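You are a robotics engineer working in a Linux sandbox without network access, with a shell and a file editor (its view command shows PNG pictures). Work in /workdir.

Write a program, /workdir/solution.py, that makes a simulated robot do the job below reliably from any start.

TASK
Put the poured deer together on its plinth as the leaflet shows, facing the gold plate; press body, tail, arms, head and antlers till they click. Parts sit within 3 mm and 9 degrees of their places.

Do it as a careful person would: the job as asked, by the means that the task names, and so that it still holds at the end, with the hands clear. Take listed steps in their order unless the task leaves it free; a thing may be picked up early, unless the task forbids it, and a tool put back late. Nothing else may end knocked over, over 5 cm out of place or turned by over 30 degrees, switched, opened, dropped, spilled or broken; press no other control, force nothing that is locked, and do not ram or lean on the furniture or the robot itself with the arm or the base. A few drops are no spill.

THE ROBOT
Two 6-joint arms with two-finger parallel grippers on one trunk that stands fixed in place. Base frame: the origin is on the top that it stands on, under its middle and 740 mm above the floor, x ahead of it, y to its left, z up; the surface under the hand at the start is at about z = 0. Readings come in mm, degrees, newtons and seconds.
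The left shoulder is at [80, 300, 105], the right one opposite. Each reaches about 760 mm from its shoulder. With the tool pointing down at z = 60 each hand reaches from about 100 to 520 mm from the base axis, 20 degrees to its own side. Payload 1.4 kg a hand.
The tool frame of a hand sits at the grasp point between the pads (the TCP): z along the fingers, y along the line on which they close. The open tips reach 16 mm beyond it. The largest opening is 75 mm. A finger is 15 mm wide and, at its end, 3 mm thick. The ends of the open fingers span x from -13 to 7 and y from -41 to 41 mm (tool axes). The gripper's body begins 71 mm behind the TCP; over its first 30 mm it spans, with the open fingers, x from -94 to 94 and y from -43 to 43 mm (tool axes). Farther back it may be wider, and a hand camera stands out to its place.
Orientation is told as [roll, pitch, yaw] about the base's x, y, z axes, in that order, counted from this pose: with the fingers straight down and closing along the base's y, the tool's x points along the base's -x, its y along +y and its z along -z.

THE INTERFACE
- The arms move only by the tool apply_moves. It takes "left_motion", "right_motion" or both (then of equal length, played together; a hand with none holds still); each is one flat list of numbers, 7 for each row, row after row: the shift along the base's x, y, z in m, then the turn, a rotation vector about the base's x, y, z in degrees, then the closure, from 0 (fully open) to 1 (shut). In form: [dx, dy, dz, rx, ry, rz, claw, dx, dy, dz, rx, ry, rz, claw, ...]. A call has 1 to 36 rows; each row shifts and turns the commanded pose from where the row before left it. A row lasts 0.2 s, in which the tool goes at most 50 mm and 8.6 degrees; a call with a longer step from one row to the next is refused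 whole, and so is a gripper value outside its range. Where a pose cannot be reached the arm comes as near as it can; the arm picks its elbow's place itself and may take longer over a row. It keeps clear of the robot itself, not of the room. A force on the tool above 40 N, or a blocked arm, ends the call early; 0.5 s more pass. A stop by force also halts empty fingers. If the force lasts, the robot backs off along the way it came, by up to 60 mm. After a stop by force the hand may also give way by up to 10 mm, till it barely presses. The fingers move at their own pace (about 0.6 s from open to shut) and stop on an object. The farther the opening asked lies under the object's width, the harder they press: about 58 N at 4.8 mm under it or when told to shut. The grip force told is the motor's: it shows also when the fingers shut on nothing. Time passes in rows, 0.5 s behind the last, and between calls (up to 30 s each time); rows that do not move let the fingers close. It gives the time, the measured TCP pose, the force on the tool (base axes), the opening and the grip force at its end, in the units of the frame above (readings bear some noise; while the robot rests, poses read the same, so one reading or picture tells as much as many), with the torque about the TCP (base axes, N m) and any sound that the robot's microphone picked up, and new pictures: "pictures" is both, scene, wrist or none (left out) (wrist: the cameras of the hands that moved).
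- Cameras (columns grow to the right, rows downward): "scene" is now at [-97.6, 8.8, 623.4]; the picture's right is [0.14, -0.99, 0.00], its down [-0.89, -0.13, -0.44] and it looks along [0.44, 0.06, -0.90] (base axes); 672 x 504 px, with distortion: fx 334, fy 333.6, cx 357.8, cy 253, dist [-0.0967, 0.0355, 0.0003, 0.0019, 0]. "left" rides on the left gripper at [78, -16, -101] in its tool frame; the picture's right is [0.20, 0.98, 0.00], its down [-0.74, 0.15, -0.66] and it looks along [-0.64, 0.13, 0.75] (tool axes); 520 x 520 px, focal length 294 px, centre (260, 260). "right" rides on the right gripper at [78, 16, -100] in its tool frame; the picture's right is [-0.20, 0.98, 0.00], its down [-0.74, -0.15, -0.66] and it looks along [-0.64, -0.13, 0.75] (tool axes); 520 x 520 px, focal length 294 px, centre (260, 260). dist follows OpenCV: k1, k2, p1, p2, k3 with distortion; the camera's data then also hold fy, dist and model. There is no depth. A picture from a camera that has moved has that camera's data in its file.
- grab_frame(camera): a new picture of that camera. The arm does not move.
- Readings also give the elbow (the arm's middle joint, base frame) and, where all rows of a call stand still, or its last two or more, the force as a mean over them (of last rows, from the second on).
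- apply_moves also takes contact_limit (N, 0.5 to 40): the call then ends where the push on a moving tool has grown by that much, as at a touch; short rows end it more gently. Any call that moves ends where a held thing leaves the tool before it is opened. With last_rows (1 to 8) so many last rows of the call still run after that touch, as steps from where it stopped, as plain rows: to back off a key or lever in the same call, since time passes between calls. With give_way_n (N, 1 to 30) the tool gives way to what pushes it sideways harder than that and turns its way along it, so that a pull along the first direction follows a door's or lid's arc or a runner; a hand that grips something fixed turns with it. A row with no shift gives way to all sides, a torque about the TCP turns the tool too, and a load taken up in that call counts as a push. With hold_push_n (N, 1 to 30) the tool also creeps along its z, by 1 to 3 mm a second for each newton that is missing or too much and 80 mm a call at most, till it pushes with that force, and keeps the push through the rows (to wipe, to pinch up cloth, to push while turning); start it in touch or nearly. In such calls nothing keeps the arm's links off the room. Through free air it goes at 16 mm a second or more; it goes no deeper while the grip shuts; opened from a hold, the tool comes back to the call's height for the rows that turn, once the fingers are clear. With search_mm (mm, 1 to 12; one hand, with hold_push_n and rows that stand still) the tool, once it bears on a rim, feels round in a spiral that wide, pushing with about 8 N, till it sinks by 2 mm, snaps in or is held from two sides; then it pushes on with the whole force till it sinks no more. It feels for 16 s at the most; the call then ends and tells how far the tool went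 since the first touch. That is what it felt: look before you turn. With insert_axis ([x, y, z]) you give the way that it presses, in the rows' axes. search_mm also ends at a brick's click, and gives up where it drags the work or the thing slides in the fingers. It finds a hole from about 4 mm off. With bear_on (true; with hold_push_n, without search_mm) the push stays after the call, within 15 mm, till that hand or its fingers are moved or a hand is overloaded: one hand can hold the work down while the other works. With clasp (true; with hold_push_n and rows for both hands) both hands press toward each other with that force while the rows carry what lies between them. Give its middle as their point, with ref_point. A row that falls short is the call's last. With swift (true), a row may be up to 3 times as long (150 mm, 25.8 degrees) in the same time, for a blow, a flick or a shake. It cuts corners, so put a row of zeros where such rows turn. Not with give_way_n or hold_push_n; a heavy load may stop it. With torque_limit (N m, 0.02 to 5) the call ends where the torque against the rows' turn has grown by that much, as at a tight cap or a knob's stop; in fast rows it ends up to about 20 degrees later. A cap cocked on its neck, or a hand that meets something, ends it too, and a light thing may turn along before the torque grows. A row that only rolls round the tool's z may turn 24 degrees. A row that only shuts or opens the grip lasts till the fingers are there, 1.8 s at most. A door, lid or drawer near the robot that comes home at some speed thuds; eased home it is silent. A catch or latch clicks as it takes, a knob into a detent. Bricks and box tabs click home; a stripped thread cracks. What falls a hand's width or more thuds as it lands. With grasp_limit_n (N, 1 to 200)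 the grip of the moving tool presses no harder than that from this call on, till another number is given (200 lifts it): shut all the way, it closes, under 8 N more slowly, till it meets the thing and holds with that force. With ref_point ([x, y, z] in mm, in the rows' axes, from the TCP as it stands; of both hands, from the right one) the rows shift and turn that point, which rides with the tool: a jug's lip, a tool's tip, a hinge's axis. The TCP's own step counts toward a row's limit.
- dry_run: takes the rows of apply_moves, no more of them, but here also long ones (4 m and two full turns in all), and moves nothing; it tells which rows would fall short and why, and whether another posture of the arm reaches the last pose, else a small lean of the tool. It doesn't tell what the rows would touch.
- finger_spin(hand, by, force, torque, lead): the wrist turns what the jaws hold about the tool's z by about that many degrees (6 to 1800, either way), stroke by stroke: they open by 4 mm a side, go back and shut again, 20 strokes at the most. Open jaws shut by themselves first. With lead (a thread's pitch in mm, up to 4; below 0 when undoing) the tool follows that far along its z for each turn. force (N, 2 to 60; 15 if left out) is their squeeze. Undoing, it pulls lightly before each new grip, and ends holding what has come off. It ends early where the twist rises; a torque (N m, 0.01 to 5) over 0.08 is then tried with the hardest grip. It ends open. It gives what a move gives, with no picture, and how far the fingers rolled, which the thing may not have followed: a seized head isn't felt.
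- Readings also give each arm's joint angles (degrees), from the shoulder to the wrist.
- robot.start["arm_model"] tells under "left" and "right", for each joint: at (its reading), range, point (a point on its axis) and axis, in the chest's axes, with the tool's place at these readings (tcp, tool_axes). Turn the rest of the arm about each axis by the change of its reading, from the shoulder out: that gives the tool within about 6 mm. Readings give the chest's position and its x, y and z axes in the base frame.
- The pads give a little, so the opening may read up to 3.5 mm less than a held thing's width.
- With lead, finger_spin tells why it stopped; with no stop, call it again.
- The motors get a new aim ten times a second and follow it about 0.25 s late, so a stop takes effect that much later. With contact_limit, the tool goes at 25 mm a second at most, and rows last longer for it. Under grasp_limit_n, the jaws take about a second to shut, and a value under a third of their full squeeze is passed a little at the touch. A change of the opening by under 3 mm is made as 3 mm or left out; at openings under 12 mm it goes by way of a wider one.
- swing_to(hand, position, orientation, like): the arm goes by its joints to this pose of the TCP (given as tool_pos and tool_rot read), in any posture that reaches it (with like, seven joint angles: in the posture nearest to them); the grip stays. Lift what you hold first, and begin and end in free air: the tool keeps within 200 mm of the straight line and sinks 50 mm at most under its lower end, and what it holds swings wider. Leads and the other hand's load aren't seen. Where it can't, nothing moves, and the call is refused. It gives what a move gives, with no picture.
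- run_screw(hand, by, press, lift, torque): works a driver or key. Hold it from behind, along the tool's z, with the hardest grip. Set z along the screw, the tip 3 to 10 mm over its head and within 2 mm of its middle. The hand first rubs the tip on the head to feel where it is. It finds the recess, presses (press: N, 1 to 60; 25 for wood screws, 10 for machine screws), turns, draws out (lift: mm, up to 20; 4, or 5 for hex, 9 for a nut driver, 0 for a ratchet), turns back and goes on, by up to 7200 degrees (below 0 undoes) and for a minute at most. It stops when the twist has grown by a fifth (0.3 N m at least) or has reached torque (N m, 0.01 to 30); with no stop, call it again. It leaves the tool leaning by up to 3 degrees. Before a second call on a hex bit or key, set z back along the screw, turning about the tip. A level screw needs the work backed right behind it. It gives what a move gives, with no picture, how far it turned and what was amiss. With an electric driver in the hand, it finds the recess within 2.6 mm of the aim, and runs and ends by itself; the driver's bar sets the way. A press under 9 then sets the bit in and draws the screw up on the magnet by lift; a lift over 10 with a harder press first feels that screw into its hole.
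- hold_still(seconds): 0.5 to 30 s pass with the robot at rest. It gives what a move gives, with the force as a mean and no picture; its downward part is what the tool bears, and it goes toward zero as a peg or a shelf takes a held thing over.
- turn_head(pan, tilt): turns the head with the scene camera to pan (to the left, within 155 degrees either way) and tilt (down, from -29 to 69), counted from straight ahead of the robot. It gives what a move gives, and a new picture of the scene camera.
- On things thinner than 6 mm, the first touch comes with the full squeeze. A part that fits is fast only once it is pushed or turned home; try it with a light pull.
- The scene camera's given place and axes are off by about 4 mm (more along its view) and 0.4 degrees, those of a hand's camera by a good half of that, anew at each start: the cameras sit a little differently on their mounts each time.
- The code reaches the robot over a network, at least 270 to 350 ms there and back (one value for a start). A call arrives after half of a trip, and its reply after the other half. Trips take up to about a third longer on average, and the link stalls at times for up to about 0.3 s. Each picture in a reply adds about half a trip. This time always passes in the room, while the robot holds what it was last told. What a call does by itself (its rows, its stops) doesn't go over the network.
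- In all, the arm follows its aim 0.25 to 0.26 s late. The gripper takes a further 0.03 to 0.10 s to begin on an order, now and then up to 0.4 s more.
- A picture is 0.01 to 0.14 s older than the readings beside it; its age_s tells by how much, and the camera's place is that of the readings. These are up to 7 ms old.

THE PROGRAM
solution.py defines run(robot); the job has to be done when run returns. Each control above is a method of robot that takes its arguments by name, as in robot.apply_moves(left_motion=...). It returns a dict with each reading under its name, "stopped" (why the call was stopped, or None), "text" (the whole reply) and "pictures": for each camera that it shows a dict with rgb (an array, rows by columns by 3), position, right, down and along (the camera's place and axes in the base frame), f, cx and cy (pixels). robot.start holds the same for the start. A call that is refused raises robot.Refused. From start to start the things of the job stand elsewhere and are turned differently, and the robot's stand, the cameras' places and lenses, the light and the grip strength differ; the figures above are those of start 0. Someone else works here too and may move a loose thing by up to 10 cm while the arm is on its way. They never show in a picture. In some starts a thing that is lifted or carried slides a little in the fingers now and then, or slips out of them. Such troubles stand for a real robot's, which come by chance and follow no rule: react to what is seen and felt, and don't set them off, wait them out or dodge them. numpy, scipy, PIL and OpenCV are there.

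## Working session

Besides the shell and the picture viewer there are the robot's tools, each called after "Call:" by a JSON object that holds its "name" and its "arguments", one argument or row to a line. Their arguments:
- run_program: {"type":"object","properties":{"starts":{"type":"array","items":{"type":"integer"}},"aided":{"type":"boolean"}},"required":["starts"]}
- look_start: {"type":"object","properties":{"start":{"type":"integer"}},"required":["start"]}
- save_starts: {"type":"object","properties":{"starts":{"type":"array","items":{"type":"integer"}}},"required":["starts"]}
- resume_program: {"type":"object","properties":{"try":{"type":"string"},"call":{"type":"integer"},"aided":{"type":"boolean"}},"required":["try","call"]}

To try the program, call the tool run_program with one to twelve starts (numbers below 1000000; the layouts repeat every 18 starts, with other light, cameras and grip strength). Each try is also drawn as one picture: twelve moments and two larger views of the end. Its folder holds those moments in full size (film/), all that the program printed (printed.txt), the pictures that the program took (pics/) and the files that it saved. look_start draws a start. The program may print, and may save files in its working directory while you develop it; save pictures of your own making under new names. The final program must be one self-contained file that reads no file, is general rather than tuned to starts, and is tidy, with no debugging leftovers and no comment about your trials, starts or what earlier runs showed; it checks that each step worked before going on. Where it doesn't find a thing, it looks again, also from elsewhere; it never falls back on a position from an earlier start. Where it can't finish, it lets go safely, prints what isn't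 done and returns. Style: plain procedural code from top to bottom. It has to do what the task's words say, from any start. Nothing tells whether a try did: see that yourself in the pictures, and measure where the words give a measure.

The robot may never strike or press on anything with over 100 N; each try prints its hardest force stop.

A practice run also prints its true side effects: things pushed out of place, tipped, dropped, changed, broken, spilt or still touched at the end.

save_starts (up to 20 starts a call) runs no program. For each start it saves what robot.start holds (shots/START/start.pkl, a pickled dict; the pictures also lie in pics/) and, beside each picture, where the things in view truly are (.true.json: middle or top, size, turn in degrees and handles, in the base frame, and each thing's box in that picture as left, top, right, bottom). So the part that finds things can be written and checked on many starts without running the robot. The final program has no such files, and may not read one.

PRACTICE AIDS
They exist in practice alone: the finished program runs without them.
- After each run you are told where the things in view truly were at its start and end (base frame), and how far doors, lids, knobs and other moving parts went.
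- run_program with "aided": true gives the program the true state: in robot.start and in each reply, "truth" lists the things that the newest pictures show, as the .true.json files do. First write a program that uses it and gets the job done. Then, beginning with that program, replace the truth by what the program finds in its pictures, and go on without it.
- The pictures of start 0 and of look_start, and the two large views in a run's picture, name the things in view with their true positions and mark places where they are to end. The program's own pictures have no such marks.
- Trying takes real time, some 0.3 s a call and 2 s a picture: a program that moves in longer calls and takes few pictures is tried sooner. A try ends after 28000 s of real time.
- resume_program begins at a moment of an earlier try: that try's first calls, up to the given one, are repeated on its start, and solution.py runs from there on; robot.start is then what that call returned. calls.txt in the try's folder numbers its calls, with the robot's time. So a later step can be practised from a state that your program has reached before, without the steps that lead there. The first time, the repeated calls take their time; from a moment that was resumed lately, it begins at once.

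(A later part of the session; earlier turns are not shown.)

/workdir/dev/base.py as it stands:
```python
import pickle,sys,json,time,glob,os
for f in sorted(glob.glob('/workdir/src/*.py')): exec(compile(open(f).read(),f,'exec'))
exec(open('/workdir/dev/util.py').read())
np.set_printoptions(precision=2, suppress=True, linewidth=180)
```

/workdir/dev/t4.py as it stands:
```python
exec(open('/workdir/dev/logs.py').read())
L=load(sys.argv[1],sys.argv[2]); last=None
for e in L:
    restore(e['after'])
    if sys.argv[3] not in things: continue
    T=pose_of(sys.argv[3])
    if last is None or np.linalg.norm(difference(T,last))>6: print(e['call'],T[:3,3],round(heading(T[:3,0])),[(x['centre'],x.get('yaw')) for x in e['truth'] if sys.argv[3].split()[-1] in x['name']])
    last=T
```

```bash
cd /workdir; grep -n "shoved\|plan_shove" runs/033_start*/out.txt | cut -c1-170; grep -n "plan_shove collar" -A45 runs/033_start136/out.txt | cut -c1-200; cat /tmp/sim2.txt | tail -n +7 | cut -c1-260
```

```text
runs/033_start124/out.txt:47:[81] plan_shove second leg ('right', array([32.5, 56.3,  0. ]), np.float64(1.9))
runs/033_start124/out.txt:51:[96] shoved second leg [189.9 261.1  18. ] [220.5 318.   18. ] None
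runs/033_start124/out.txt:81:[145] plan_shove body ('left', array([32.5, 56.3,  0. ]), np.float64(3.4))
runs/033_start124/out.txt:85:[161] shoved body [383.7 197.1  36.5] [416.7 253.7  36.5] None
runs/033_start124/out.txt:144:[251] plan_shove orange arm ('left', array([11.3, 64. ,  0. ]), np.float64(0.4))
runs/033_start124/out.txt:148:[267] shoved orange arm [290.1 212.5   9.3] [303.  273.9   9.3] None
runs/033_start124/out.txt:222:[409] plan_shove collar ('right', array([-32.5, -56.3,   0. ]), np.float64(9.7))
runs/033_start124/out.txt:226:[426] shoved collar [429.7 -33.1   5.9] [398.2 -86.3   5.9] None
runs/033_start124/out.txt:291:[482] plan_shove head ('left', array([-61.1, -22.2,   0. ]), np.float64(1.7))
runs/033_start124/out.txt:295:[499] shoved head [460.8 444.   23. ] [403.8 422.5  23. ] None
runs/033_start125/out.txt:52:[89] plan_shove second leg ('left', array([-49.8,  41.8,   0. ]), np.float64(16.2))
runs/033_start125/out.txt:56:[107] shoved second leg [457.1   8.6  18. ] [410.9  49.2  18. ] None
runs/033_start125/out.txt:101:[187] plan_shove body ('left', array([11.3, 64. ,  0. ]), np.float64(1.2))
runs/033_start125/out.txt:105:[198] shoved body [236.7 271.8  36.5] [249.6 335.8  36.5] None
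runs/033_start125/out.txt:176:[316] plan_shove orange arm ('left', array([-49.8, -41.8,   0. ]), np.float64(0.9))
runs/033_start125/out.txt:180:[332] shoved orange arm [218.2 -73.4   9.3] [ 171.1 -113.5    9.8] None
runs/033_start125/out.txt:289:[532] plan_shove collar ('left', array([-61.1,  22.2,   0. ]), np.float64(1.2))
runs/033_start125/out.txt:293:[545] shoved collar [302.7 134.2   5.8] [243.7 156.1   5.8] None
runs/033_start125/out.txt:358:[603] plan_shove head ('left', array([-61.1, -22.2,   0. ]), np.float64(3.0))
runs/033_start125/out.txt:361:[614] shoved head [469.9 442.6  23. ] [411.4 419.3  23. ] None
runs/033_start130/out.txt:46:[75] plan_shove second leg ('left', array([32.5, 56.3,  0. ]), np.float64(0.8))
runs/033_start130/out.txt:50:[86] shoved second leg [293.4 230.3  18. ] [326.7 283.3  18. ] None
runs/033_start130/out.txt:76:[136] plan_shove body ('right', array([ 49.8, -41.8,   0. ]), np.float64(6.8))
runs/033_start130/out.txt:80:[147] shoved body [122.1  46.5  36.6] [167.8   8.3  36.6] None
runs/033_start130/out.txt:134:[228] plan_shove orange arm ('right', array([-11.3, -64. ,   0. ]), np.float64(0.6))
runs/033_start130/out.txt:138:[240] shoved orange arm [ 394.7 -337.5    9.4] [ 383.  -395.7    9.5] None
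runs/033_start130/out.txt:224:[390] plan_shove collar ('left', array([ 11.3, -64. ,   0. ]), np.float64(1.3))
runs/033_start130/out.txt:228:[401] shoved collar [ 157.7 -124.2    6. ] [ 170.2 -189.1    6. ] None
runs/033_start130/out.txt:291:[455] plan_shove head ('right', array([49.8, 41.8,  0. ]), np.float64(6.3))
runs/033_start130/out.txt:295:[469] shoved head [123.8 174.2  22.9] [173.1 213.6  22.9] None
runs/033_start130/out.txt:351:[570] plan_shove head ('right', array([ 11.3, -64. ,   0. ]), np.float64(5.7))
runs/033_start130/out.txt:355:[581] shoved head [142.7 219.3  22.9] [151.8 159.7  22.9] None
runs/033_start136/out.txt:51:[85] plan_shove second leg ('left', array([-32.5,  56.3,   0. ]), np.float64(8.4))
runs/033_start136/out.txt:55:[101] shoved second leg [423.3  71.2  18. ] [391.3 125.8  18. ] None
runs/033_start136/out.txt:84:[150] plan_shove body ('right', array([65.,  0.,  0.]), np.float64(6.2))
runs/033_start136/out.txt:88:[165] shoved body [136.  208.3  36.5] [200.3 209.   36.5] None
runs/033_start136/out.txt:179:[312] plan_shove orange arm ('left', array([32.5, 56.3,  0. ]), np.float64(0.7))
runs/033_start136/out.txt:183:[324] shoved orange arm [315.5 151.3   9.5] [343.9 200.4   9.5] None
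runs/033_start136/out.txt:254:[452] plan_shove collar ('left', array([-61.1, -22.2,   0. ]), np.float64(2.6))
runs/033_start136/out.txt:257:[462] shoved collar [229.5 -97.9   5.9] [ 169.6 -118.9    5.9] None
254:[452] plan_shove collar ('left', array([-61.1, -22.2,   0. ]), np.float64(2.6))
255-[455] look l left:96 goan:96 coll:98 plin:79 rack:83
256-[459] look l goan:100 left:69 plin:66 coll:92 rack:84
257-[462] shoved collar [229.5 -97.9   5.9] [ 169.6 -118.9    5.9] None
258-[462] !! collar: the collar had to be pushed to where it can be taken hold of
259-[470] look l left:77 plin:60 body:83 orar:97 grar:98 sele:81 file:77
260-[472] look l left:93 plin:58 body:85 orar:95 sele:98 coll:96 tail:92
261-[472] seek plinth
262-[474] look l left:95 body:85 orar:83 plin:59 coll:96 tail:83 sele:93 grar:96
263-[476] look l left:87
264-[489] look l left:96 coll:96
265-[491] look l left:83
266-[495] look l left:61
267-[521] !! collar: the plinth is nowhere to be seen
268-[529] look l left:62
269-[533] look l left:61
270-[533] seek plinth
271-[549] look l left:96 body:87 plin:59 orar:83 coll:96 tail:88 sele:93 grar:93
272-[551] look l left:86
273-[578] !! collar: the plinth is nowhere to be seen
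274-[580] !! collar: no clear way for the right arm
275-[582] !! collar: no clear way for the right arm
276-[584] !! collar: no clear way for the right arm
277-[584] !! Stopping: the collar could not be brought home.
278-[586] !! The hands could not be cleared: no clear way for the right arm.
279-[586] !! Not done: collar, head, gold antler, blue antler.
280-[586] real time 2115 cpu 466 MB 396
3 21->8 [ 27. -27. -22.] 21s file (0)R14>15|sele (0)R0>0|bo (1)L14>16|ta (4)R22>22|orar (11)R16>L>1|grar[69s] (21)L21>R>10^ pL9(2)|co (1)L0>0|he (5)L0>t1 (0)L9>9|goan (11)R14>r15 (1)L19>18|blan (10)R9>r9 (1)L19>21 137
5 8 file (1)L14>14|sele (0)L14>15|bo (1)L0>0|ta (3)R19>19|orar (10)L7>R>19|grar (10)R10>L>10|co (10)L14>t15 (1)L0>0|he (1)L9>9|goan (2)R29>28|blan (11)R9>r10 (2)L29>30 34
6 7 file (0)L0>0|sele (0)L0>0|bo (1)R0>0|ta (3)R19>20|orar (10)L7>R>9|grar (10)R6>L>18|co (2)R7>5|he (1)L19>19|goan (1)R19>20|blan (10)R9>r10 (2)L40>40 48
7 20->9 [ 27. -27.  22.] 26s file (0)L0>0|sele (0)L0>1|bo (1)L14>15|ta (5)L22>20|orar (11)R13>L>2^ pL0(4)|grar (10)R19>L>10|co (8)R0>t2 (2)L7>7|he (1)L9>9|goan (9)L45>43^ pL29(1)|blan (10)R9>r11 (2)L19>18 62
8 8 file (0)L0>0|bo (1)L0>0|ta (0)L0>1|orar (14)L7>R>39^ pL9(2)|grar (11)R14>L>1|co (3)L14>14|he (0)L9>12|goan (1)L19>20|blan (10)R0>r0 (1)L19>20 41
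9 17 file (0)R14>14|sele (2)L29>28|bo (1)R14>14|ta (1)R0>0|orar (14)R7>L>39^ pR19(2)|grar (12)L10>R>20^ pL59(12)|co (4)R22>22|he (1)R23>23|goan (2)R19>19|blan (13)R14>r17 (1)R29>30 89
11 23->13 [ 27. -27. -22.] 20s file (0)L0>1|sele (0)L0>1|bo (1)L14>14|ta (5)L14>14^ pL0(0)|orar (12)L20>R>39|grar (12)R8>L>0|co (8)R0>t0 (2)L7>7|he (0)L15>14|goan (5)R50>51|blan (17)L70>R>61^ pL29(2) 117
13 11 file (0)L0>0|sele (0)L0>2|bo (3)L0>0|ta (5)R22>21|orar (10)R7>L>9|grar (11)R10>L>19^ pL0(5)|co (2)L7>8|he (0)L11>11|goan (2)L29>31|blan (11)R0>r1 (1)L29>29 20
14 15 file (0)L0>0|sele (0)L0>1|bo (2)L14>15|ta (10)R0>r0 (2)R29>29|orar (10)R7>L>19|grar (12)R10>L>20^ pL9(9)|co (3)L14>14|he (5)L0>t1 (0)L15>14|goan (3)R39>40|blan (17)R50>L>60^ pL29(1) 73
15 9 file (1)R14>14|sele (0)L14>16|bo (4)L29>30|ta (10)R0>r0 (2)R29>31|orar (10)R16>L>21|co (8)L29>31^|he (1)R19>19|goan (16)R9>L>R>39|blan (2)R40>42 64
16 11 file (1)R29>28|sele (0)L0>0|bo (1)L14>15|ta (6)R22>22^ pL19(2)|orar (10)L7>R>30|grar (10)R6>L>21|co (3)L14>14|he (1)L19>20|goan (3)R39>38|blan (11)R9>r10 (2)L39>40 31
17 16 file (0)L14>13|sele (0)L0>0|bo (1)L14>14|ta (11)R0>r0 (3)L19>20|orar (11)R7>L>20^ pL50(8)|grar (10)R10>L>19|co (3)L14>13|he (6)L9>t9 (0)L15>15|goan (12)R14>r15 (2)L29>29|blan (6)L50>50^ pL39(1) 63
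```

```bash
cd /workdir; export OMP_NUM_THREADS=1 OPENBLAS_NUM_THREADS=1; cat dev/show.py; python dev/show.py 33 136 plinth 150 470 472 474 476; python dev/t4.py 33 136 plinth
```

```text
# usage: show.py run start thing half call[:hand]...
exec(open('/workdir/dev/logs.py').read())
L=load(sys.argv[1],'start'+sys.argv[2]); name=sys.argv[3].replace('_',' '); half=float(sys.argv[4]); ims=[]
for a in sys.argv[5:]:
    raw=a.endswith('r'); before=a.endswith('b'); c=int(a.rstrip('rb')); e=[e for e in L if e['call']==c][-1]
    for h in e['pics']:
        restore(e['after']); centre=None if name=='-' else middle_of(name,pose_of(name))
        ims.append(overlay(e,h,'before' if before else 'after',centre,half,400 if len(sys.argv)>7 else 520,not raw))
tiles(ims,min(len(ims),3 if len(ims)!=4 else 2))
5 [203.21  50.62   0.  ] 159 [([204.0, 52.0, 32.0], 159.0)]
8 [203.53  51.13  -0.  ] -20 [([204.0, 52.0, 32.0], 159.0)]
11 [203.83  50.67   0.  ] 159 [([204.0, 52.0, 32.0], 159.0)]
476 [  49.06 -325.81    0.  ] -116 [([204.0, 52.0, 32.0], 159.0)]
489 [186.87  62.14   0.  ] 64 [([204.0, 52.0, 32.0], 159.0)]
491 [  51.47 -328.85    0.  ] -109 [([204.0, 52.0, 32.0], 159.0)]
495 [  46.05 -306.06    0.  ] 7 [([204.0, 52.0, 32.0], 159.0)]
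529 [  49.06 -325.81    0.  ] -116 [([204.0, 52.0, 32.0], 159.0)]
549 [203.57  52.59   0.  ] 158 [([204.0, 52.0, 32.0], 159.0)]
551 [  47.78 -328.48    0.  ] -124 [([204.0, 52.0, 32.0], 159.0)]
568 [750.59 209.15  -0.  ] 124 [([204.0, 52.0, 32.0], 159.0)]
```

View /workdir/view/a.png

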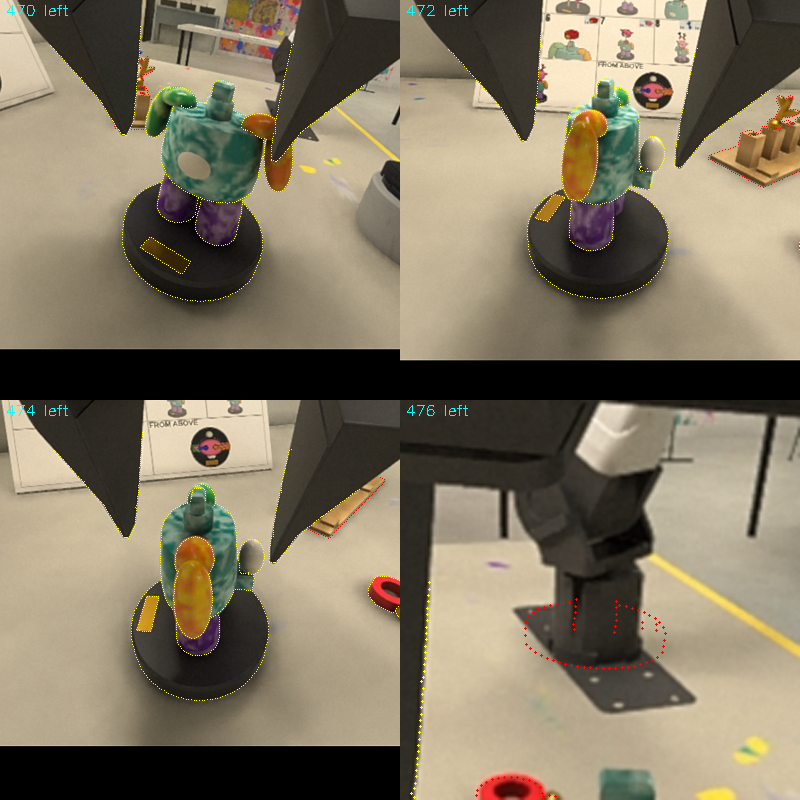

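```bash
cd /workdir; sed -n 1,175p src/52_finding.py
```

```text
# ---------------------------------------------------------------- finding things

LOOK_ALIKE = {"gold": ("orange", "brass"), "orange": ("gold", "brass", "wood"), "pink": ("red",), "red": ("pink",),
              "teal": ("blue", "green"), "green": ("teal",), "purple": ("blue", "pink"), "blue": ("purple",), "white": ("steel",)}
EDGE_WORTH = 4  # how many mm of the right colour beside an outline an edge along it is worth


def paint(image, view, points, value, origin=(0, 0)):
    """Fill the outline of those of the points, given in the camera's frame, that lie before it."""
    points = points[points[:, 2] > 10]
    if len(points) > 2:
        hull = cv2.convexHull((project(view, points) - origin).astype(np.float32))
        outward = hull - hull.mean(0)
        hull -= 0.5 * outward / np.maximum(np.linalg.norm(outward, axis=-1, keepdims=True), 1)
        cv2.fillConvexPoly(image, np.round(hull * 8).astype(np.int32), value, shift=3)


def open_pixels(view, covers):
    """1 where neither the robot nor one of the covers (thing, piece) is in the picture, else 0."""
    back, taken = inverse(view["pose"]), np.zeros(view["rgb"].shape[:2], np.uint8)
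    poses = poses_without()
    for name, piece in covers:
        paint(taken, view, apply(back @ poses[name], SHAPES[name]["corners"][piece["index"]]), 1)
    for hand in HANDS:
        for shape, _, T in fingers_of(hand):
            corners = apply(back @ pose_of(hand) @ T, shape["corners"])
            for piece in shape["pieces"]:
                paint(taken, view, corners[piece["index"]], 1)
        for *centre, radius in np.vstack([balls_now(hand)[ON_FINGERS:], (*arm_base(hand), 50)]):
            centre = apply(back, centre)
            if centre[2] > 1.5 * radius and np.hypot(*centre[:2]) < 1.6 * centre[2]:
                size = radius * view["focal"][0] / centre[2]
                cv2.circle(taken, tuple(np.round(project(view, centre)).astype(int).tolist()), int(size), 1, -1)
    return 1.0 - cv2.dilate(taken, np.ones((3, 3), np.uint8)).astype(np.float32)


def pieces_without(*names):
    return [(name, piece) for name in things if name not in names for piece in SHAPES[name]["pieces"]]


def has_fallen(name):
    return things.get(name, {}).get("fallen", False)


def pixels_per_mm(view, point):
    return view["focal"][0] / max(apply(inverse(view["pose"]), point)[2], 80)


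def whiteness(view, reach):
    """How much each pixel is part of a colourless patch that ends, all round and within reach pixels, at an edge toward darker."""
    down, right = np.gradient(np.log(cv2.GaussianBlur(view["rgb"].min(2) + 0.1, (0, 0), 1.2)))
    reach, ends = int(reach), []
    for x, y, _ in ring(0, 1, n=12):
        ray = cv2.line(np.zeros((2 * reach + 1,) * 2, np.uint8), (reach, reach), (round(reach * (1 + x)), round(reach * (1 + y))), 1)
        ends.append(cv2.dilate(np.clip(-(x * right + y * down) / 0.016 - 0.5, 0, 1), ray))
    enclosed = np.clip(2 * np.sort(ends, axis=0)[:4].mean(0) - 0.5, 0, 1)
    return enclosed * likeness(1.4 * view["rgb"] / view["rgb"].max(2, keepdims=True), "white") * (view["rgb"].max(2) > 0.5)


def edge_directions(image, faint):
    """Two pictures that tell the direction of an image's edges, whichever side is the brighter, and fade out at faint slopes."""
    down, right = np.gradient(np.atleast_3d(cv2.GaussianBlur(image, (0, 0), 1.0)), axis=(0, 1))
    doubled = ((right + 1j * down) ** 2).mean(2)
    doubled /= np.abs(doubled) + faint ** 2
    return np.dstack([doubled.real, doubled.imag]).astype(np.float32)


def evidence_for(view, name, ground=None):
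    """For each colour of a thing, how far each pixel speaks for it (up to 0.5) or against it. Other things but the ground hide it.

    For a fallen part, only what is new in the head's picture counts, and in a hand's picture its "edges" count too.
    """
    covers, main = pieces_without(name, ground), colour_of(name)
    free = open_pixels(view, covers)
    colours = dict.fromkeys(piece["colour"] for piece in SHAPES[name]["pieces"] if piece["colour"] != "steel")
    likes = {colour: likeness(view["rgb"], colour or main) for colour in colours}
    if "white" in likes:
        eye = view["pose"][:3, 3]
        distance = min(np.linalg.norm(eye - pose_of(name if name in things else None)[:3, 3]), max(1.2 * eye[2], 260))
        likes["white"] = whiteness(view, 26 * view["focal"][0] / distance)
    if has_fallen(name):
        likes[main] = likes[main] * view.get("changed", 1)
    evidence = {colour: free * (like - 0.5) * (1 if colour else -1) for colour, like in likes.items()}
    if has_fallen(name):
        unmistakable = open_pixels(view, [cover for cover in covers if cover[1]["colour"] in (None, main, *LOOK_ALIKE.get(main, ()))])
        evidence[main] += (1 - free) * unmistakable * np.maximum(likes[main] - 0.5, 0)
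    if (has_fallen(name) or main == "white") and "changed" not in view:
        evidence["edges"] = free[..., None] * edge_directions(np.log(view["rgb"]), 0.02)
    return {colour: image.astype(np.float32) for colour, image in evidence.items()}


def colour_fit(view, evidence, name, pose, radius):
    """How well a thing at pose explains the picture's colours when shifted by up to radius pixels: gain, area, shift."""
    shape, T = SHAPES[name], inverse(view["pose"]) @ pose
    corners = apply(T, shape["corners"])
    pixels = project(view, corners)
    low, high = np.floor(pixels.min(0)).astype(int) - 2, np.ceil(pixels.max(0)).astype(int) + 3
    size = np.array(view["rgb"].shape[1::-1])
    if corners[:, 2].min() < 20 or (high < 0).any() or (low > size).any() or (high - low).max() > 700:
        return -np.inf, 1, np.zeros(2)
    colours, eye = [colour for colour in evidence if colour != "edges"], inverse(T)[:3, 3]
    labels = np.zeros((high - low)[::-1], np.uint8)
    main = [piece for piece in shape["pieces"] if piece["colour"] == colours[0]]
    under, over = [], []
    for piece in shape["pieces"]:
        if piece["colour"] in colours[1:]:
            nearest = shape["corners"][piece["index"][np.argmin(corners[piece["index"], 2])]][None]
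            enter, leave = ray_span(main[0]["planes"], eye, nearest)
            (under if enter[0] < min(leave[0], 1 - 2 / np.linalg.norm(eye)) else over).append(piece)
    for piece in under + main + over:
        paint(labels, view, corners[piece["index"]], colours.index(piece["colour"]) + 1, low)
    stencils = {colour: (labels == number + 1).astype(np.float32) for number, colour in enumerate(colours)}
    if "edges" in evidence:
        worth = EDGE_WORTH * view["focal"][0] / T[2, 3]
        stencils["edges"] = np.float32(worth / 2) * edge_directions((labels > 0).astype(np.float32), 0.3)
    gain = 0
    for colour, stencil in stencils.items():
        window = cv2.warpAffine(evidence[colour], np.c_[np.eye(2), radius - low], tuple((high - low + 2 * radius).tolist()))
        gain = gain + cv2.matchTemplate(window, stencil, cv2.TM_CCORR)
    _, best, _, at = cv2.minMaxLoc(gain)
    return best, max((labels > 0).sum(), 1), np.array(at) - radius


def shifted_to(view, name, pose, pixel):
    """The pose slid along the table until the thing's middle shows at the pixel."""
    middle = middle_of(name, pose)
    return frame(pixel_at_height(view, pixel, middle[2]) - middle) @ pose


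def fit_on_table(view, evidence, name, poses, radius):
    """The best of the poses, each slid to where it fits best: gain, area and pose."""
    fits = [(*colour_fit(view, evidence, name, pose, radius), pose) for pose in poses]
    gain, area, shift, pose = max(fits, key=lambda fit: fit[0])
    pixel = project(view, apply(inverse(view["pose"]), middle_of(name, pose)))
    return gain, area, shifted_to(view, name, pose, pixel + shift)


def turned(name, pose, angle):
    middle = middle_of(name, pose)
    return frame(middle) @ standing(0, 0, 0, angle) @ frame(-middle) @ pose


def sightings(view, name):
    """Poses on the table that would explain a patch of the thing's colour, with their merit (0 to 1), best first."""
    evidence, found = evidence_for(view, name), []
    main = evidence[colour_of(name)]
    patches = cv2.morphologyEx((main > 0.05).astype(np.uint8), cv2.MORPH_CLOSE, np.ones((3, 3), np.uint8))
    count, labels, stats, centres = cv2.connectedComponentsWithStats(patches)
    rests = [rest_pose(name, up) for up in RESTS[kind_of(name)]]
    for patch in np.argsort(-stats[1:, cv2.CC_STAT_AREA])[:12] + 1:
        first = shifted_to(view, name, rests[0], centres[patch])
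        x, y, _ = middle_of(name, first)
        area = colour_fit(view, evidence, name, first, 0)[1]
        on_table = (-80 if has_fallen(name) else 20) < x < BOOTH[0] and abs(y) < BOOTH[1] and min(np.hypot(x, y), np.hypot(x - 60, abs(y) - 300)) > 70
        if not on_table or not (0.1 if has_fallen(name) else 0.25) < stats[patch, cv2.CC_STAT_AREA] / area < 6:
            continue
        radius, fits = int(0.25 * np.sqrt(area)) + 2, []
        for rest in rests:
            pose = shifted_to(view, name, rest, centres[patch])
            for angles, within in ((range(0, 360, 60), 2 * radius), (range(0, 360, 15), radius), ((0, -4, 4, -8, 8), 3)):
                round_about = kind_of(name) == "leg" and abs(rest[2, 2]) > 0.9
                poses = [pose] if round_about else [turned(name, pose, angle) for angle in angles]
                gain, area, pose = fit_on_table(view, evidence, name, poses, within)
            for length in (30, 30, 30, 12) if name == "rack" else ():
                gain, area, pose = fit_on_table(view, evidence, name, [pose @ standing(x, 0) for x in (0, -length, length)], 4)
            unusual = rest[2, 2] < 0.99 and kind_of(name) not in PEGGED
            fits.append((gain * (1 - unusual * (0.02 if has_fallen(name) else 0.25)), area, pose))
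        gain, area, pose = max(fits, key=lambda fit: fit[0])
        found.append((2 * gain / max(area, (area + stats[patch, cv2.CC_STAT_AREA]) / 2), pose))
    return sorted(found, key=lambda sighting: -sighting[0])


def free_posts(name):
    """The poses in which a part can stand in the posts of the rack that hold no other part."""
    others = np.array([apply(inverse(pose_of("rack")), pose[:3, 3]) for pose in poses_without(name).values()])
```

```bash
cd /workdir; cat src/30_vision.py; sed -n 143,250p src/40_belief.py
```

```text
# ---------------------------------------------------------------- pictures

# Hue, its tolerance, and the saturations at which a pixel begins to count and counts fully.
TINTS = {
    "red": (-2, 14, 0.30, 0.55),
    "orange": (35, 17, 0.30, 0.60),
    "gold": (41, 14, 0.42, 0.65),
    "brass": (44, 20, 0.16, 0.34),
    "wood": (34, 11, 0.14, 0.28),
    "green": (118, 36, 0.07, 0.20),
    "teal": (184, 26, 0.06, 0.17),
    "blue": (230, 16, 0.25, 0.50),
    "purple": (269, 24, 0.08, 0.22),
    "pink": (-28, 24, 0.05, 0.15),
}


def make_view(picture):
    """A camera's picture, balanced so that the table comes out neutral and about 1 bright."""
    rgb = picture["rgb"].astype(np.float32) + 4
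    some = rgb[::4, ::4].reshape(-1, 3)
    plain = some[(some.max(1) < 1.45 * some.min(1)) & (some.mean(1) > 90) & (some.max(1) < 250)]
    if len(plain) < 50:
        plain = some
    level = plain.mean(1, keepdims=True)
    rgb /= (np.median(plain / level, axis=0) * np.median(level)).astype(np.float32)
    broad = cv2.medianBlur(np.clip(rgb[::8, ::8].mean(2) * 128, 0, 255).astype(np.uint8), 15)
    broad = cv2.GaussianBlur(np.maximum(broad / np.float32(128), 1), (0, 0), 3)
    rgb /= cv2.resize(broad, rgb.shape[1::-1])[..., None]
    axes = np.array([picture["right"], picture["down"], picture["along"]], float).T
    return {
        "rgb": rgb,
        "pose": frame(picture["position"], Rotation.from_matrix(axes).as_matrix()),
        "focal": np.array([picture["f"], picture.get("fy", picture["f"])]),
        "centre": np.array([picture["cx"], picture["cy"]]) - 0.5,
        "dist": picture.get("dist"),
    }


def project(view, points):
    """Pixels of points that are given in the camera's frame."""
    p = points[..., :2] / np.maximum(points[..., 2:], 1.0)
    if view["dist"] is not None:
        k1, k2, p1, p2, k3 = view["dist"]
        x, y = np.moveaxis(np.clip(p, -1.6, 1.6), -1, 0)
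        r2 = x * x + y * y
        k = 1 + r2 * (k1 + r2 * (k2 + r2 * k3))
        p = np.stack([x * k + 2 * p1 * x * y + p2 * (r2 + 2 * x * x), y * k + p1 * (r2 + 2 * y * y) + 2 * p2 * x * y], -1)
    return p * view["focal"] + view["centre"]


def pixel_ray(view, pixel):
    (fx, fy), (cx, cy) = view["focal"], view["centre"]
    K = np.array([[fx, 0, cx], [0, fy, cy], [0, 0, 1]])
    x, y = cv2.undistortPoints(np.array([[pixel]], float), K, view["dist"])[0, 0]
    return view["pose"][:3, :3] @ unit((x, y, 1))


def pixel_at_height(view, pixel, z):
    eye, ray = view["pose"][:3, 3], pixel_ray(view, pixel)
    return eye + ray * (z - eye[2]) / min(ray[2], -1e-3)


def likeness(rgb, colour):
    """How much each pixel has the colour, from 0 to 1."""
    r, g, b = np.moveaxis(rgb, -1, 0)
    top = np.maximum(np.maximum(r, g), b)
    x, y = r - (g + b) / 2, (g - b) * 0.866
    saturation = np.hypot(x, y) / (top + 0.05)
    if colour in ("black", "hole"):
        return np.clip((0.85 - top) / 0.3, 0, 1) * (1 if colour == "hole" else np.clip(4 - 10 * saturation, 0, 1))
    if colour == "white":
        return np.clip((top - 0.6) / 0.8, 0, 1) * np.clip(2.2 - 10 * saturation, 0, 1)
    hue, tolerance, faint, full = TINTS[colour]
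    off = np.abs(wrapped(np.degrees(np.arctan2(y, x)) - hue))
    return np.clip((saturation - faint) / (full - faint), 0, 1) * np.clip(3 - 2 * off / tolerance, 0, 1)


def sample(image, pixels):
    pixels = pixels.astype(np.float32)
    return cv2.remap(image, pixels[..., 0], pixels[..., 1], cv2.INTER_CUBIC, borderMode=cv2.BORDER_REPLICATE)


# ---------------------------------------------------------------- outlines of known shapes


def ray_span(planes, eye, points):
    """Where the rays from eye (0) through points (1) enter and leave a convex solid."""
    height = planes[:, :3] @ eye + planes[:, 3]
    slope = (points - eye) @ planes[:, :3].T
    t = -height / np.where(np.abs(slope) < 1e-9, 1e-9, slope)
    return np.where(slope < 0, t, 0).max(1), np.where(slope >= 0, t, 1e9).min(1)


def outlines(view, things, spacing=2.5):
    """The visible outline points of things, each given as (shape, pose in the camera's frame)."""
    size = np.array(view["rgb"].shape[1::-1])
    rows, covers = [], []
    for number, (shape, T) in enumerate(things):
        in_camera = apply(T, shape["corners"])
        pixels = project(view, in_camera)
        for piece in shape["pieces"]:
            index = piece["index"]
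            low, high = pixels[index].min(0), pixels[index].max(0)
            if in_camera[index, 2].min() < 10 or (high < 0).any() or (low > size).any():
                continue
            if piece["planes"] is not None:
                covers.append((number, piece, inverse(T), low - 4, high + 4))
            elif T[:3, 2] @ unit(in_camera[index[0]]) > -0.2:
                continue
            if piece["colour"] is None:
                continue
            a = index[cv2.convexHull(pixels[index].astype(np.float32), returnPoints=False)[:, 0]]
            b = np.roll(a, -1)
            side = pixels[b] - pixels[a]
            length = np.linalg.norm(side, axis=1) + 1e-9
            end = np.cumsum(length)
            along = np.arange(spacing / 2, end[-1], max(spacing, end[-1] / 160))
            k = np.searchsorted(end, along)
            share = 1 - (end[k] - along) / length[k]
            point = in_camera[a[k]] + (in_camera[b[k]] - in_camera[a[k]]) * share[:, None]
            normal = side[k, ::-1] * (1, -1) / length[k, None]
            rows.append((np.full(len(k), number), np.full(len(k), id(piece)), np.full(len(k), piece["colour"], "U8"),
                         a[k], b[k], share, point, normal))
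    if not rows:
        return None
    names = ("thing", "piece", "colour", "a", "b", "share", "point", "normal")
    line = {name: np.concatenate(column) for name, column in zip(names, zip(*rows))}
    pixel = line["pixel"] = project(view, line["point"])
    keep = ((pixel > 3) & (pixel < size - 4)).all(1)
    outward = np.c_[line["normal"], np.zeros(len(pixel))] * line["point"][:, 2:] / view["focal"][0]
    for number, piece, back, low, high in covers:
        near = np.flatnonzero(keep & ((pixel > low) & (pixel < high)).all(1) & (line["piece"] != id(piece)))
        if not len(near):
            continue
        for offset in (-1.5, 2.0):
            enter, leave = ray_span(piece["planes"], back[:3, 3], apply(back, line["point"][near] + offset * outward[near]))
            in_front = enter < np.where(line["colour"][near] == "hole", 0.96, 0.99)
            keep[near[(enter < leave) & (in_front | (offset > 0) & (line["colour"][near] == piece["colour"]))]] = False
    return {name: column[keep] for name, column in line.items()} if keep.any() else None


def edge_scores(view, line, reach):
    """How well each spot along each outline point's normal does as that edge."""
    steps = np.arange(-reach - 3, reach + 3.01, 0.5)
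    rgb = sample(view["rgb"], line["pixel"][:, None] + line["normal"][:, None] * steps[None, :, None])
    change = rgb[:, 7:-5] - rgb[:, 5:-7]
    grey = change.mean(2)
    strength = np.sqrt(grey ** 2 + 1.5 * ((change - grey[..., None]) ** 2).sum(2))
    fitness = np.full(strength.shape, 0.6)
    for colour in set(line["colour"]) - {"steel"}:
        rows = line["colour"] == colour
        like = likeness(rgb[rows], colour)
        inside, outside = (like[:, 1:-11] + like[:, 3:-9]) / 2, (like[:, 9:-3] + like[:, 11:-1]) / 2
        fitness[rows] = np.clip(inside - outside, 0, 1)
        if colour == "white":
            grey_inside = likeness(rgb[rows] / (rgb[rows].max(2, keepdims=True) + 0.05) * 1.5, colour)
            fitness[rows] = np.maximum(fitness[rows], 0.6 * grey_inside[:, 2:-10])
        if colour == "hole":
            strength[rows] = np.maximum(grey[rows], 0)
            fitness[rows] = inside * (1 - outside / 2)
    return steps[6:-6], strength, fitness


def find_edges(view, line, reach):
    """For each outline point: how far along its normal the edge lies, and how sure that is."""
    steps, strength, fitness = edge_scores(view, line, reach)
    peak = np.zeros(strength.shape, bool)
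    peak[:, 1:-1] = (strength[:, 1:-1] >= strength[:, :-2]) & (strength[:, 1:-1] > strength[:, 2:])
    score = peak * np.sqrt(np.minimum(strength, 0.5)) * fitness * np.minimum(strength / 0.08, 1)
    best = np.clip((score * np.exp(-0.7 * (steps / reach) ** 2)).argmax(1), 1, len(steps) - 2)
    rows = np.arange(len(best))
    before, at, after = (strength[rows, best + i] for i in (-1, 0, 1))
    fine = np.clip((after - before) / (2 * np.maximum(2 * at - before - after, 1e-6)), -0.5, 0.5)
    return steps[best] + 0.5 * fine, np.clip(score[rows, best] / 0.25, 0, 1)


def best_shift(view, line, radius):
    """The shift in pixels that lays the outline best on its colours, and how well it fits there (0 to 1)."""
    margin = radius + 6
    low = np.floor(line["pixel"].min(0)).astype(int) - 4
    size = np.ceil(line["pixel"].max(0)).astype(int) + 5 - low
    padded = cv2.copyMakeBorder(view["rgb"], *[margin] * 4, cv2.BORDER_CONSTANT, value=(1, 1, 1))
    (x, y), (width, height) = low + margin - radius, size + 2 * radius
    window = padded[y:y + height, x:x + width]
    score = np.zeros((2 * radius + 1,) * 2, np.float32)
    for colour in set(line["colour"]) - {"steel"}:
        rows = line["colour"] == colour
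        stencil = np.zeros(size[::-1], np.float32)
        for offset in (-2.5, -1.2, 1.2, 2.5):
            x, y = np.round(line["pixel"][rows] + offset * line["normal"][rows] - low).astype(int).T
            np.add.at(stencil, (y, x), -0.5 * np.sign(offset))
        score += cv2.matchTemplate(likeness(window, colour).astype(np.float32), stencil, cv2.TM_CCORR)
    _, best, _, at = cv2.minMaxLoc(score)
    return np.array(at) - radius, best / max((line["colour"] != "steel").sum(), 1)
    belief["cov"][:, slot] *= kept
    belief["cov"][slot, slot] += (1 - kept ** 2) * ARM_DOUBT[WOBBLE] ** 2
    hands[hand]["looked"] = hands[hand]["read"]


def fingers_of(hand):
    """Shape, carrier and pose on it of a hand's fingers."""
    return [(FINGERS[side], hand, frame((0, side * hands[hand]["width"] / 2, 0))) for side in BOTH] + [(PALM, hand, np.eye(4))]


def seen_outlines(hand, view, names):
    """The outlines, in a hand's picture, of the named things and of the fingers, with everything else hiding them."""
    back = inverse(pose_of((hand, "camera")))
    items = [(SHAPES[name], name, np.eye(4)) for name in things] + fingers_of(hand) + fingers_of(other(hand))
    poses = {name: back @ pose_of(name) for name in (*things, *HANDS)}
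    line = outlines(view, [(shape, poses[name] @ T) for shape, name, T in items])
    if line is None:
        return {}
    owner = np.array([name for _, name, _ in items])[line["thing"]]
    owner[(owner == hand) & (apply(inverse(poses[hand]), line["point"])[:, 2] < -40)] = ""
    return {name: {key: column[owner == name] for key, column in line.items()}
            for name in names if (owner == name).sum() >= 12}


def pixel_slopes(hand, view, points, directions, slopes):
    """How the pixels of points (camera frame) move along directions; slopes is the thing's less the camera's."""
    camera = pose_of((hand, "camera"))
    pull = np.c_[directions, -(directions * points[:, :2]).sum(1) / points[:, 2]] * view["focal"][0] / points[:, 2:]
    pull = pull @ camera[:3, :3].T
    return np.c_[pull, np.cross(apply(camera, points), pull)] @ slopes


def absorb(prior, rows, misses):
    """Set the belief to the prior, corrected by measurements that are scaled to unit noise."""
    mean, cov = prior
    A, b = np.vstack(rows), np.concatenate(misses)
    root = np.linalg.cholesky(cov + 1e-9 * np.eye(len(mean)))
    B = A @ root
    gain = root @ np.linalg.inv(np.eye(len(mean)) + B.T @ B)
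    belief["mean"] = mean + gain @ (B.T @ (b + A @ (belief["mean"] - mean)))
    belief["cov"] = gain @ root.T


def match_roughly(hand, view, name, slopes):
    """Where a thing's place in the picture is in doubt, find it by its colours and pull the belief there.

    Gives the share of its outline that has to be met then: more after a wide search, and None where that could mislead.
    """
    line = seen_outlines(hand, view, [name]).get(name)
    if line is None:
        return None
    middle = line["point"].mean(0)
    A = pixel_slopes(hand, view, np.tile(middle, (2, 1)), np.eye(2), slopes)
    spread = np.sqrt(np.linalg.eigvalsh(A @ belief["cov"] @ A.T).max())
    wide = spread * middle[2] / view["focal"][0] > WIDE_SEARCH and name in things and things[name]["on"] != hand
    if wide:
        pixels = project(view, apply(inverse(pose_of((hand, "camera"))) @ pose_of(name), SHAPES[name]["corners"]))
        if np.abs(pixels / view["centre"] - 1).max() > 1.1:
            return None
    if spread > 1.5:
        shift, fit = best_shift(view, line, int(min(3 * spread + 4, 90)))
        if fit > 0.25:
            absorb((belief["mean"], belief["cov"]), [A / 2], [shift / 2])
    return 0.58 if wide else 0.45


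def match_edges(views, pairs, slopes, prior):
    """Fit the belief to the edges in the pictures. Tells, for pairs of a hand and a thing, which outline points were met."""
    for reach in (7, 5, 4, 3, 2, 2):
        rows, misses, met = [], [], {}
        for hand, view in views.items():
            for name, line in seen_outlines(hand, view, [name for seer, name in pairs if seer == hand]).items():
                offset, sure = find_edges(view, line, reach)
                weight = np.sqrt(sure / (1 + (offset / max(0.6, reach / 3)) ** 2))
                A = pixel_slopes(hand, view, line["point"], line["normal"], slopes[name] - slopes[hand, "camera"])
                A, b = A * weight[:, None], offset * weight
                # Blur makes a whole outline look a little fat or lean, which must not count as depth.
                damping = (1 - 1 / np.sqrt(1 + 0.3 ** 2 * weight @ weight)) / max(weight @ weight, 1e-9)
                rows.append(A - damping * np.outer(weight, weight @ A))
                misses.append(b - damping * weight * (weight @ b))
                met[hand, name] = (sure > 0.3) & (np.abs(offset) < 1.2)
        if not rows:
            break
        absorb(prior, rows, misses)
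    return met


def take_in(views, names):
    """Update the belief from hand pictures. Gives what match_edges gives, for the named things that were found."""
    for hand in views:
        fade_wobble(hand)
    prior = belief["mean"].copy(), belief["cov"].copy()
    slopes = {name: pose_slopes(name) for name in (*names, *[(hand, "camera") for hand in views])}
    sizes = {(hand, name): len(line["pixel"]) for hand, view in views.items() for name, line in seen_outlines(hand, view, names).items()}
    pairs = sorted(sizes, key=lambda pair: (pair[1] == "rack", -sizes[pair]))
    while True:
        needed = {(hand, name): match_roughly(hand, views[hand], name, slopes[name] - slopes[hand, "camera"]) for hand, name in pairs}
        met = match_edges(views, [pair for pair in pairs if needed[pair]], slopes, prior)
        missed = [pair for pair in met if met[pair].mean() < needed[pair]]
        if not missed:
            break
        pairs.remove(min(missed, key=lambda pair: met[pair].mean()))
        belief["mean"], belief["cov"] = prior[0].copy(), prior[1].copy()
    for name in things:
        slot = belief["slots"][name]
        things[name]["pose"] = nudged(things[name]["pose"], belief["mean"][slot])
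        belief["mean"][slot] = 0
    return met
```

```bash
cd /workdir; export OMP_NUM_THREADS=1 OPENBLAS_NUM_THREADS=1; cat dev/logs.py; cat src/20_shapes.py | sed -n 1,110p
```

```text
exec(open('/workdir/dev/base.py').read())
import copy
def load(run,start=''):
    d=glob.glob(f'/workdir/runs/{int(run):03d}_*{start}')[0]
    L=pickle.load(open(d+'/log.pkl','rb'))
    return L
def restore(s):
    for a,b in zip((things,hands,belief),copy.deepcopy(s)): a.clear(); a.update(b)
def pic(e,h):
    p=dict(e['pics'][h][1]); p['rgb']=cv2.imdecode(p['rgb'],1); return p
def overlay(e,h,which='after',centre=None,half=60,size=520,draw=True):
    restore(e[which]); p=pic(e,h); v=make_view(p)
    im=p['rgb'][:,:,::-1].copy(); x0=y0=0; sc=size/520
    if centre is not None:
        c=apply(inverse(pose_of((h,'camera'))),centre); uv=project(v,c); r=int(min(260,half*v['focal'][0]/c[2]))
        x0,y0=np.clip(np.round(uv).astype(int),-100,620)-r; sc=size/(2*r)
        im=cv2.copyMakeBorder(im,400,400,400,400,0)[y0+400:y0+400+2*r,x0+400:x0+400+2*r]
    im=cv2.resize(im,(size,size),interpolation=cv2.INTER_CUBIC)
    if draw:
        for n,l in seen_outlines(h,v,[n for n in things if n!='leaflet']+list(HANDS)).items():
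            for q in l['pixel']: cv2.circle(im,tuple(np.round((q-[x0,y0]+0.5)*sc-0.5).astype(int).tolist()),1 if sc>1.5 else 0,(0,255,255) if n in e['met'] else (0,0,255),-1)
    im=im[::-1,::-1].copy(); cv2.putText(im,f"{e['call']} {h}",(5,15),0,0.5,(255,255,0),1)
    return im
# ---------------------------------------------------------------- the deer kit
# In each part's frame z is up, the deer's front is toward -y, and the face it sits on is at z = 0.

PEG = block((0, 2.5, 5), (-7, 2.5, 5), (-9, 1.2, 3.7))
BOTH = (-1, 1)
POSTS, POST_HEIGHT = (-84, -42, 0, 42, 84), 44
COLLAR_OVER = frame((0, 0, 12), turn((0, 180, 0)))
LEAFLET_RIM = np.array([(-210, -96, 0), (210, -96, 0), (210, 55, 265), (-210, 55, 265)], float)


def plinth_shape():
    pins = [("steel", loft((13.6, 3), (63, 3), (64.8, 1.4), at=(17 * s, 0), n=16)) for s in BOTH]
    return make_shape([("black", loft((0, 53), (11.5, 53), (13.6, 50.9), n=96)), *pins],
                      [("brass", oblong(14.1, 16, 5.4, (0, -40.6)))])


def leg_shape():
    return make_shape([("purple", loft((0, 13.9), (2.1, 15.5), (21.2, 14.8), (36, 13.05)))], [("hole", ring(36, 3.3, n=16))])


def body_shape():
    trunk = loft((0, 30.8, 21.6), (7.1, 35.25, 24.7), (16.2, 36, 25.3), (33.4, 34.7, 24.3), (49, 32, 22.3))
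    key = block((60.5, 6.1, 3.85), (71, 6.1, 3.85), (73, 4.4, 2.15))
    return make_shape(
        [("teal", trunk), ("teal", loft((49, 9.1), (60.5, 9.1), n=24)), ("teal", key),
         ("teal", block((4.7, 8.9, 6), (15.85, 8.9, 6), at=(0, 30))), (None, egg((0, -24.6, 22), (10.5, 1.4, 8)))],
        [("hole", oblong(49, 2.65, 5.2, (24 * s, 0))) for s in BOTH] + [("hole", oblong(15.85, 5.1, 2.7, (0, 30)))])


def head_shape():
    skull = loft((0, 18.2, 11.2), (4.8, 26.2, 18.4), (13.1, 31.3, 21.9), (27.35, 31.95, 22.3), (40.6, 28.2, 19.7), (46, 23.1, 16))
    ears = [("pink", egg((36.8 * s, 2, 34.5), (10.9, 4.5, 5.5), (0, -27 * s, 0))) for s in BOTH]
    eyes = [("hole", egg((13.2 * s, -20, 29.7), (2.3, 1.3, 3.1))) for s in BOTH]
    face = [("white", egg((0, -20.75, 15.7), (12, 9.3, 8.7))), ("hole", egg((0, -29.5, 18.9), (3.8, 1.7, 2.9)))]
    return make_shape([("pink", skull), *ears, *eyes, *face], [("hole", oblong(46, 2.65, 5.15, (13 * s, 0))) for s in BOTH])


def collar_shape():
    return make_shape([("red", loft((0, 15.8), (12, 15.8))), ("brass", egg((0, -19.6, 6.2), (5.2,) * 3))],
                      [(None, ring(z, 7.5, n=16)) for z in (0, 12)])


def tail_shape():
    return make_shape([("white", egg((0, 3.8, 9), (9.1, 8.1, 13), lowest=-43.8)), ("white", PEG @ turn((0, 0, 90)).T)])


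def arm_shape(colour):
    shoulder = egg((6.5, 0, 0), (13.55, 10, 10.9), lowest=0)
    limb = egg((20.7, 0, -12.9), (8.55, 9.5, 22.5), (0, -15, 0), lowest=-63.5)
    return make_shape([(colour, solid) for solid in (shoulder, limb, PEG)])


def antler_shape(colour):
    tines = [egg((x, 0, z), (4.1, 4.1, length), (0, lean, 0))
             for x, z, length, lean in ((5.2, 25.3, 19.4, 14.1), (12.7, 23.3, 10.7, 61.4), (1.1, 33.9, 8.3, -34.5))]
    return make_shape([(colour, solid) for solid in (loft((0, 7), (8, 7), (11, 4.35), n=24), *tines, PEG)])


def rack_shape():
    posts = [("wood", block((6, 9, 9), (POST_HEIGHT, 9, 9), at=(x, 0))) for x in POSTS]
    return make_shape([("wood", block((0, 105, 35), (6, 105, 35))), *posts],
                      [("hole", oblong(POST_HEIGHT, 5.2, 2.7, (x, 0))) for x in POSTS])


def leaflet_shape():
    rims = [np.linspace(LEAFLET_RIM, np.roll(LEAFLET_RIM, -1, 0), 12).reshape(-1, 3) + behind for behind in (0, (0, 9, 0))]
    return make_shape([(None, np.vstack(rims))])


SHAPES = {
    "plinth": plinth_shape(), "rack": rack_shape(), "leaflet": leaflet_shape(),
    "first leg": leg_shape(), "second leg": leg_shape(), "body": body_shape(), "tail": tail_shape(),
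    "orange arm": arm_shape("orange"), "green arm": arm_shape("green"), "collar": collar_shape(), "head": head_shape(),
    "gold antler": antler_shape("gold"), "blue antler": antler_shape("blue"),
}

# The leaflet's steps in their order: each part, what takes it, and its place on that.
PLACES = {
    "first leg": ("plinth", standing(-17, 0, 13.6)),
    "second leg": ("plinth", standing(17, 0, 13.6)),
    "body": ("plinth", standing(0, 0, 50.7)),
    "tail": ("body", standing(0, 30, 15.85)),
    "orange arm": ("body", standing(24, 0, 49)),
    "green arm": ("body", standing(-24, 0, 49, 180)),
    "collar": ("body", standing(0, 0, 49)),
    "head": ("body", standing(0, 0, 61)),
    "gold antler": ("head", standing(13, 0, 46)),
    "blue antler": ("head", standing(-13, 0, 46, 180)),
}

# How far above its place each kind of part first meets what takes it, and where the catch stops those that click.
MOUTH = {"leg": 51.2, "body": 14.1, "tail": 9, "arm": 9, "collar": 24, "head": 12, "antler": 9}
CATCH = {"body": 2.5, "tail": 2.5, "arm": 2.5, "head": 7.5, "antler": 2.5}
PEGGED = ("tail", "arm", "antler")

# The ways in which each kind of thing can rest on the table, told by its direction that then points up.
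RESTS = {
    "plinth": [UP],
    "rack": [UP],
    "leg": [UP, (1, 0, 0.05), -UP],
    "body": [UP, (0, 1, 0), (0, -1, 0.35), (1, 0, 0), (-1, 0, 0)],
    "tail": [(0, 1, 0.1), (0, -1, 0.4), (1, 0, 0.3), (-1, 0, 0.3)],
    "arm": [(-0.13, 1, -0.08), (-0.13, -1, -0.08)],
    "collar": [UP],
    "head": [UP, (0, -1, 0), -UP, (0, 1, -0.5), (0, 1, 0.7)],
    "antler": [(0, 1, 0.1), (0, -1, 0.1)],
}


def kind_of(name):
```

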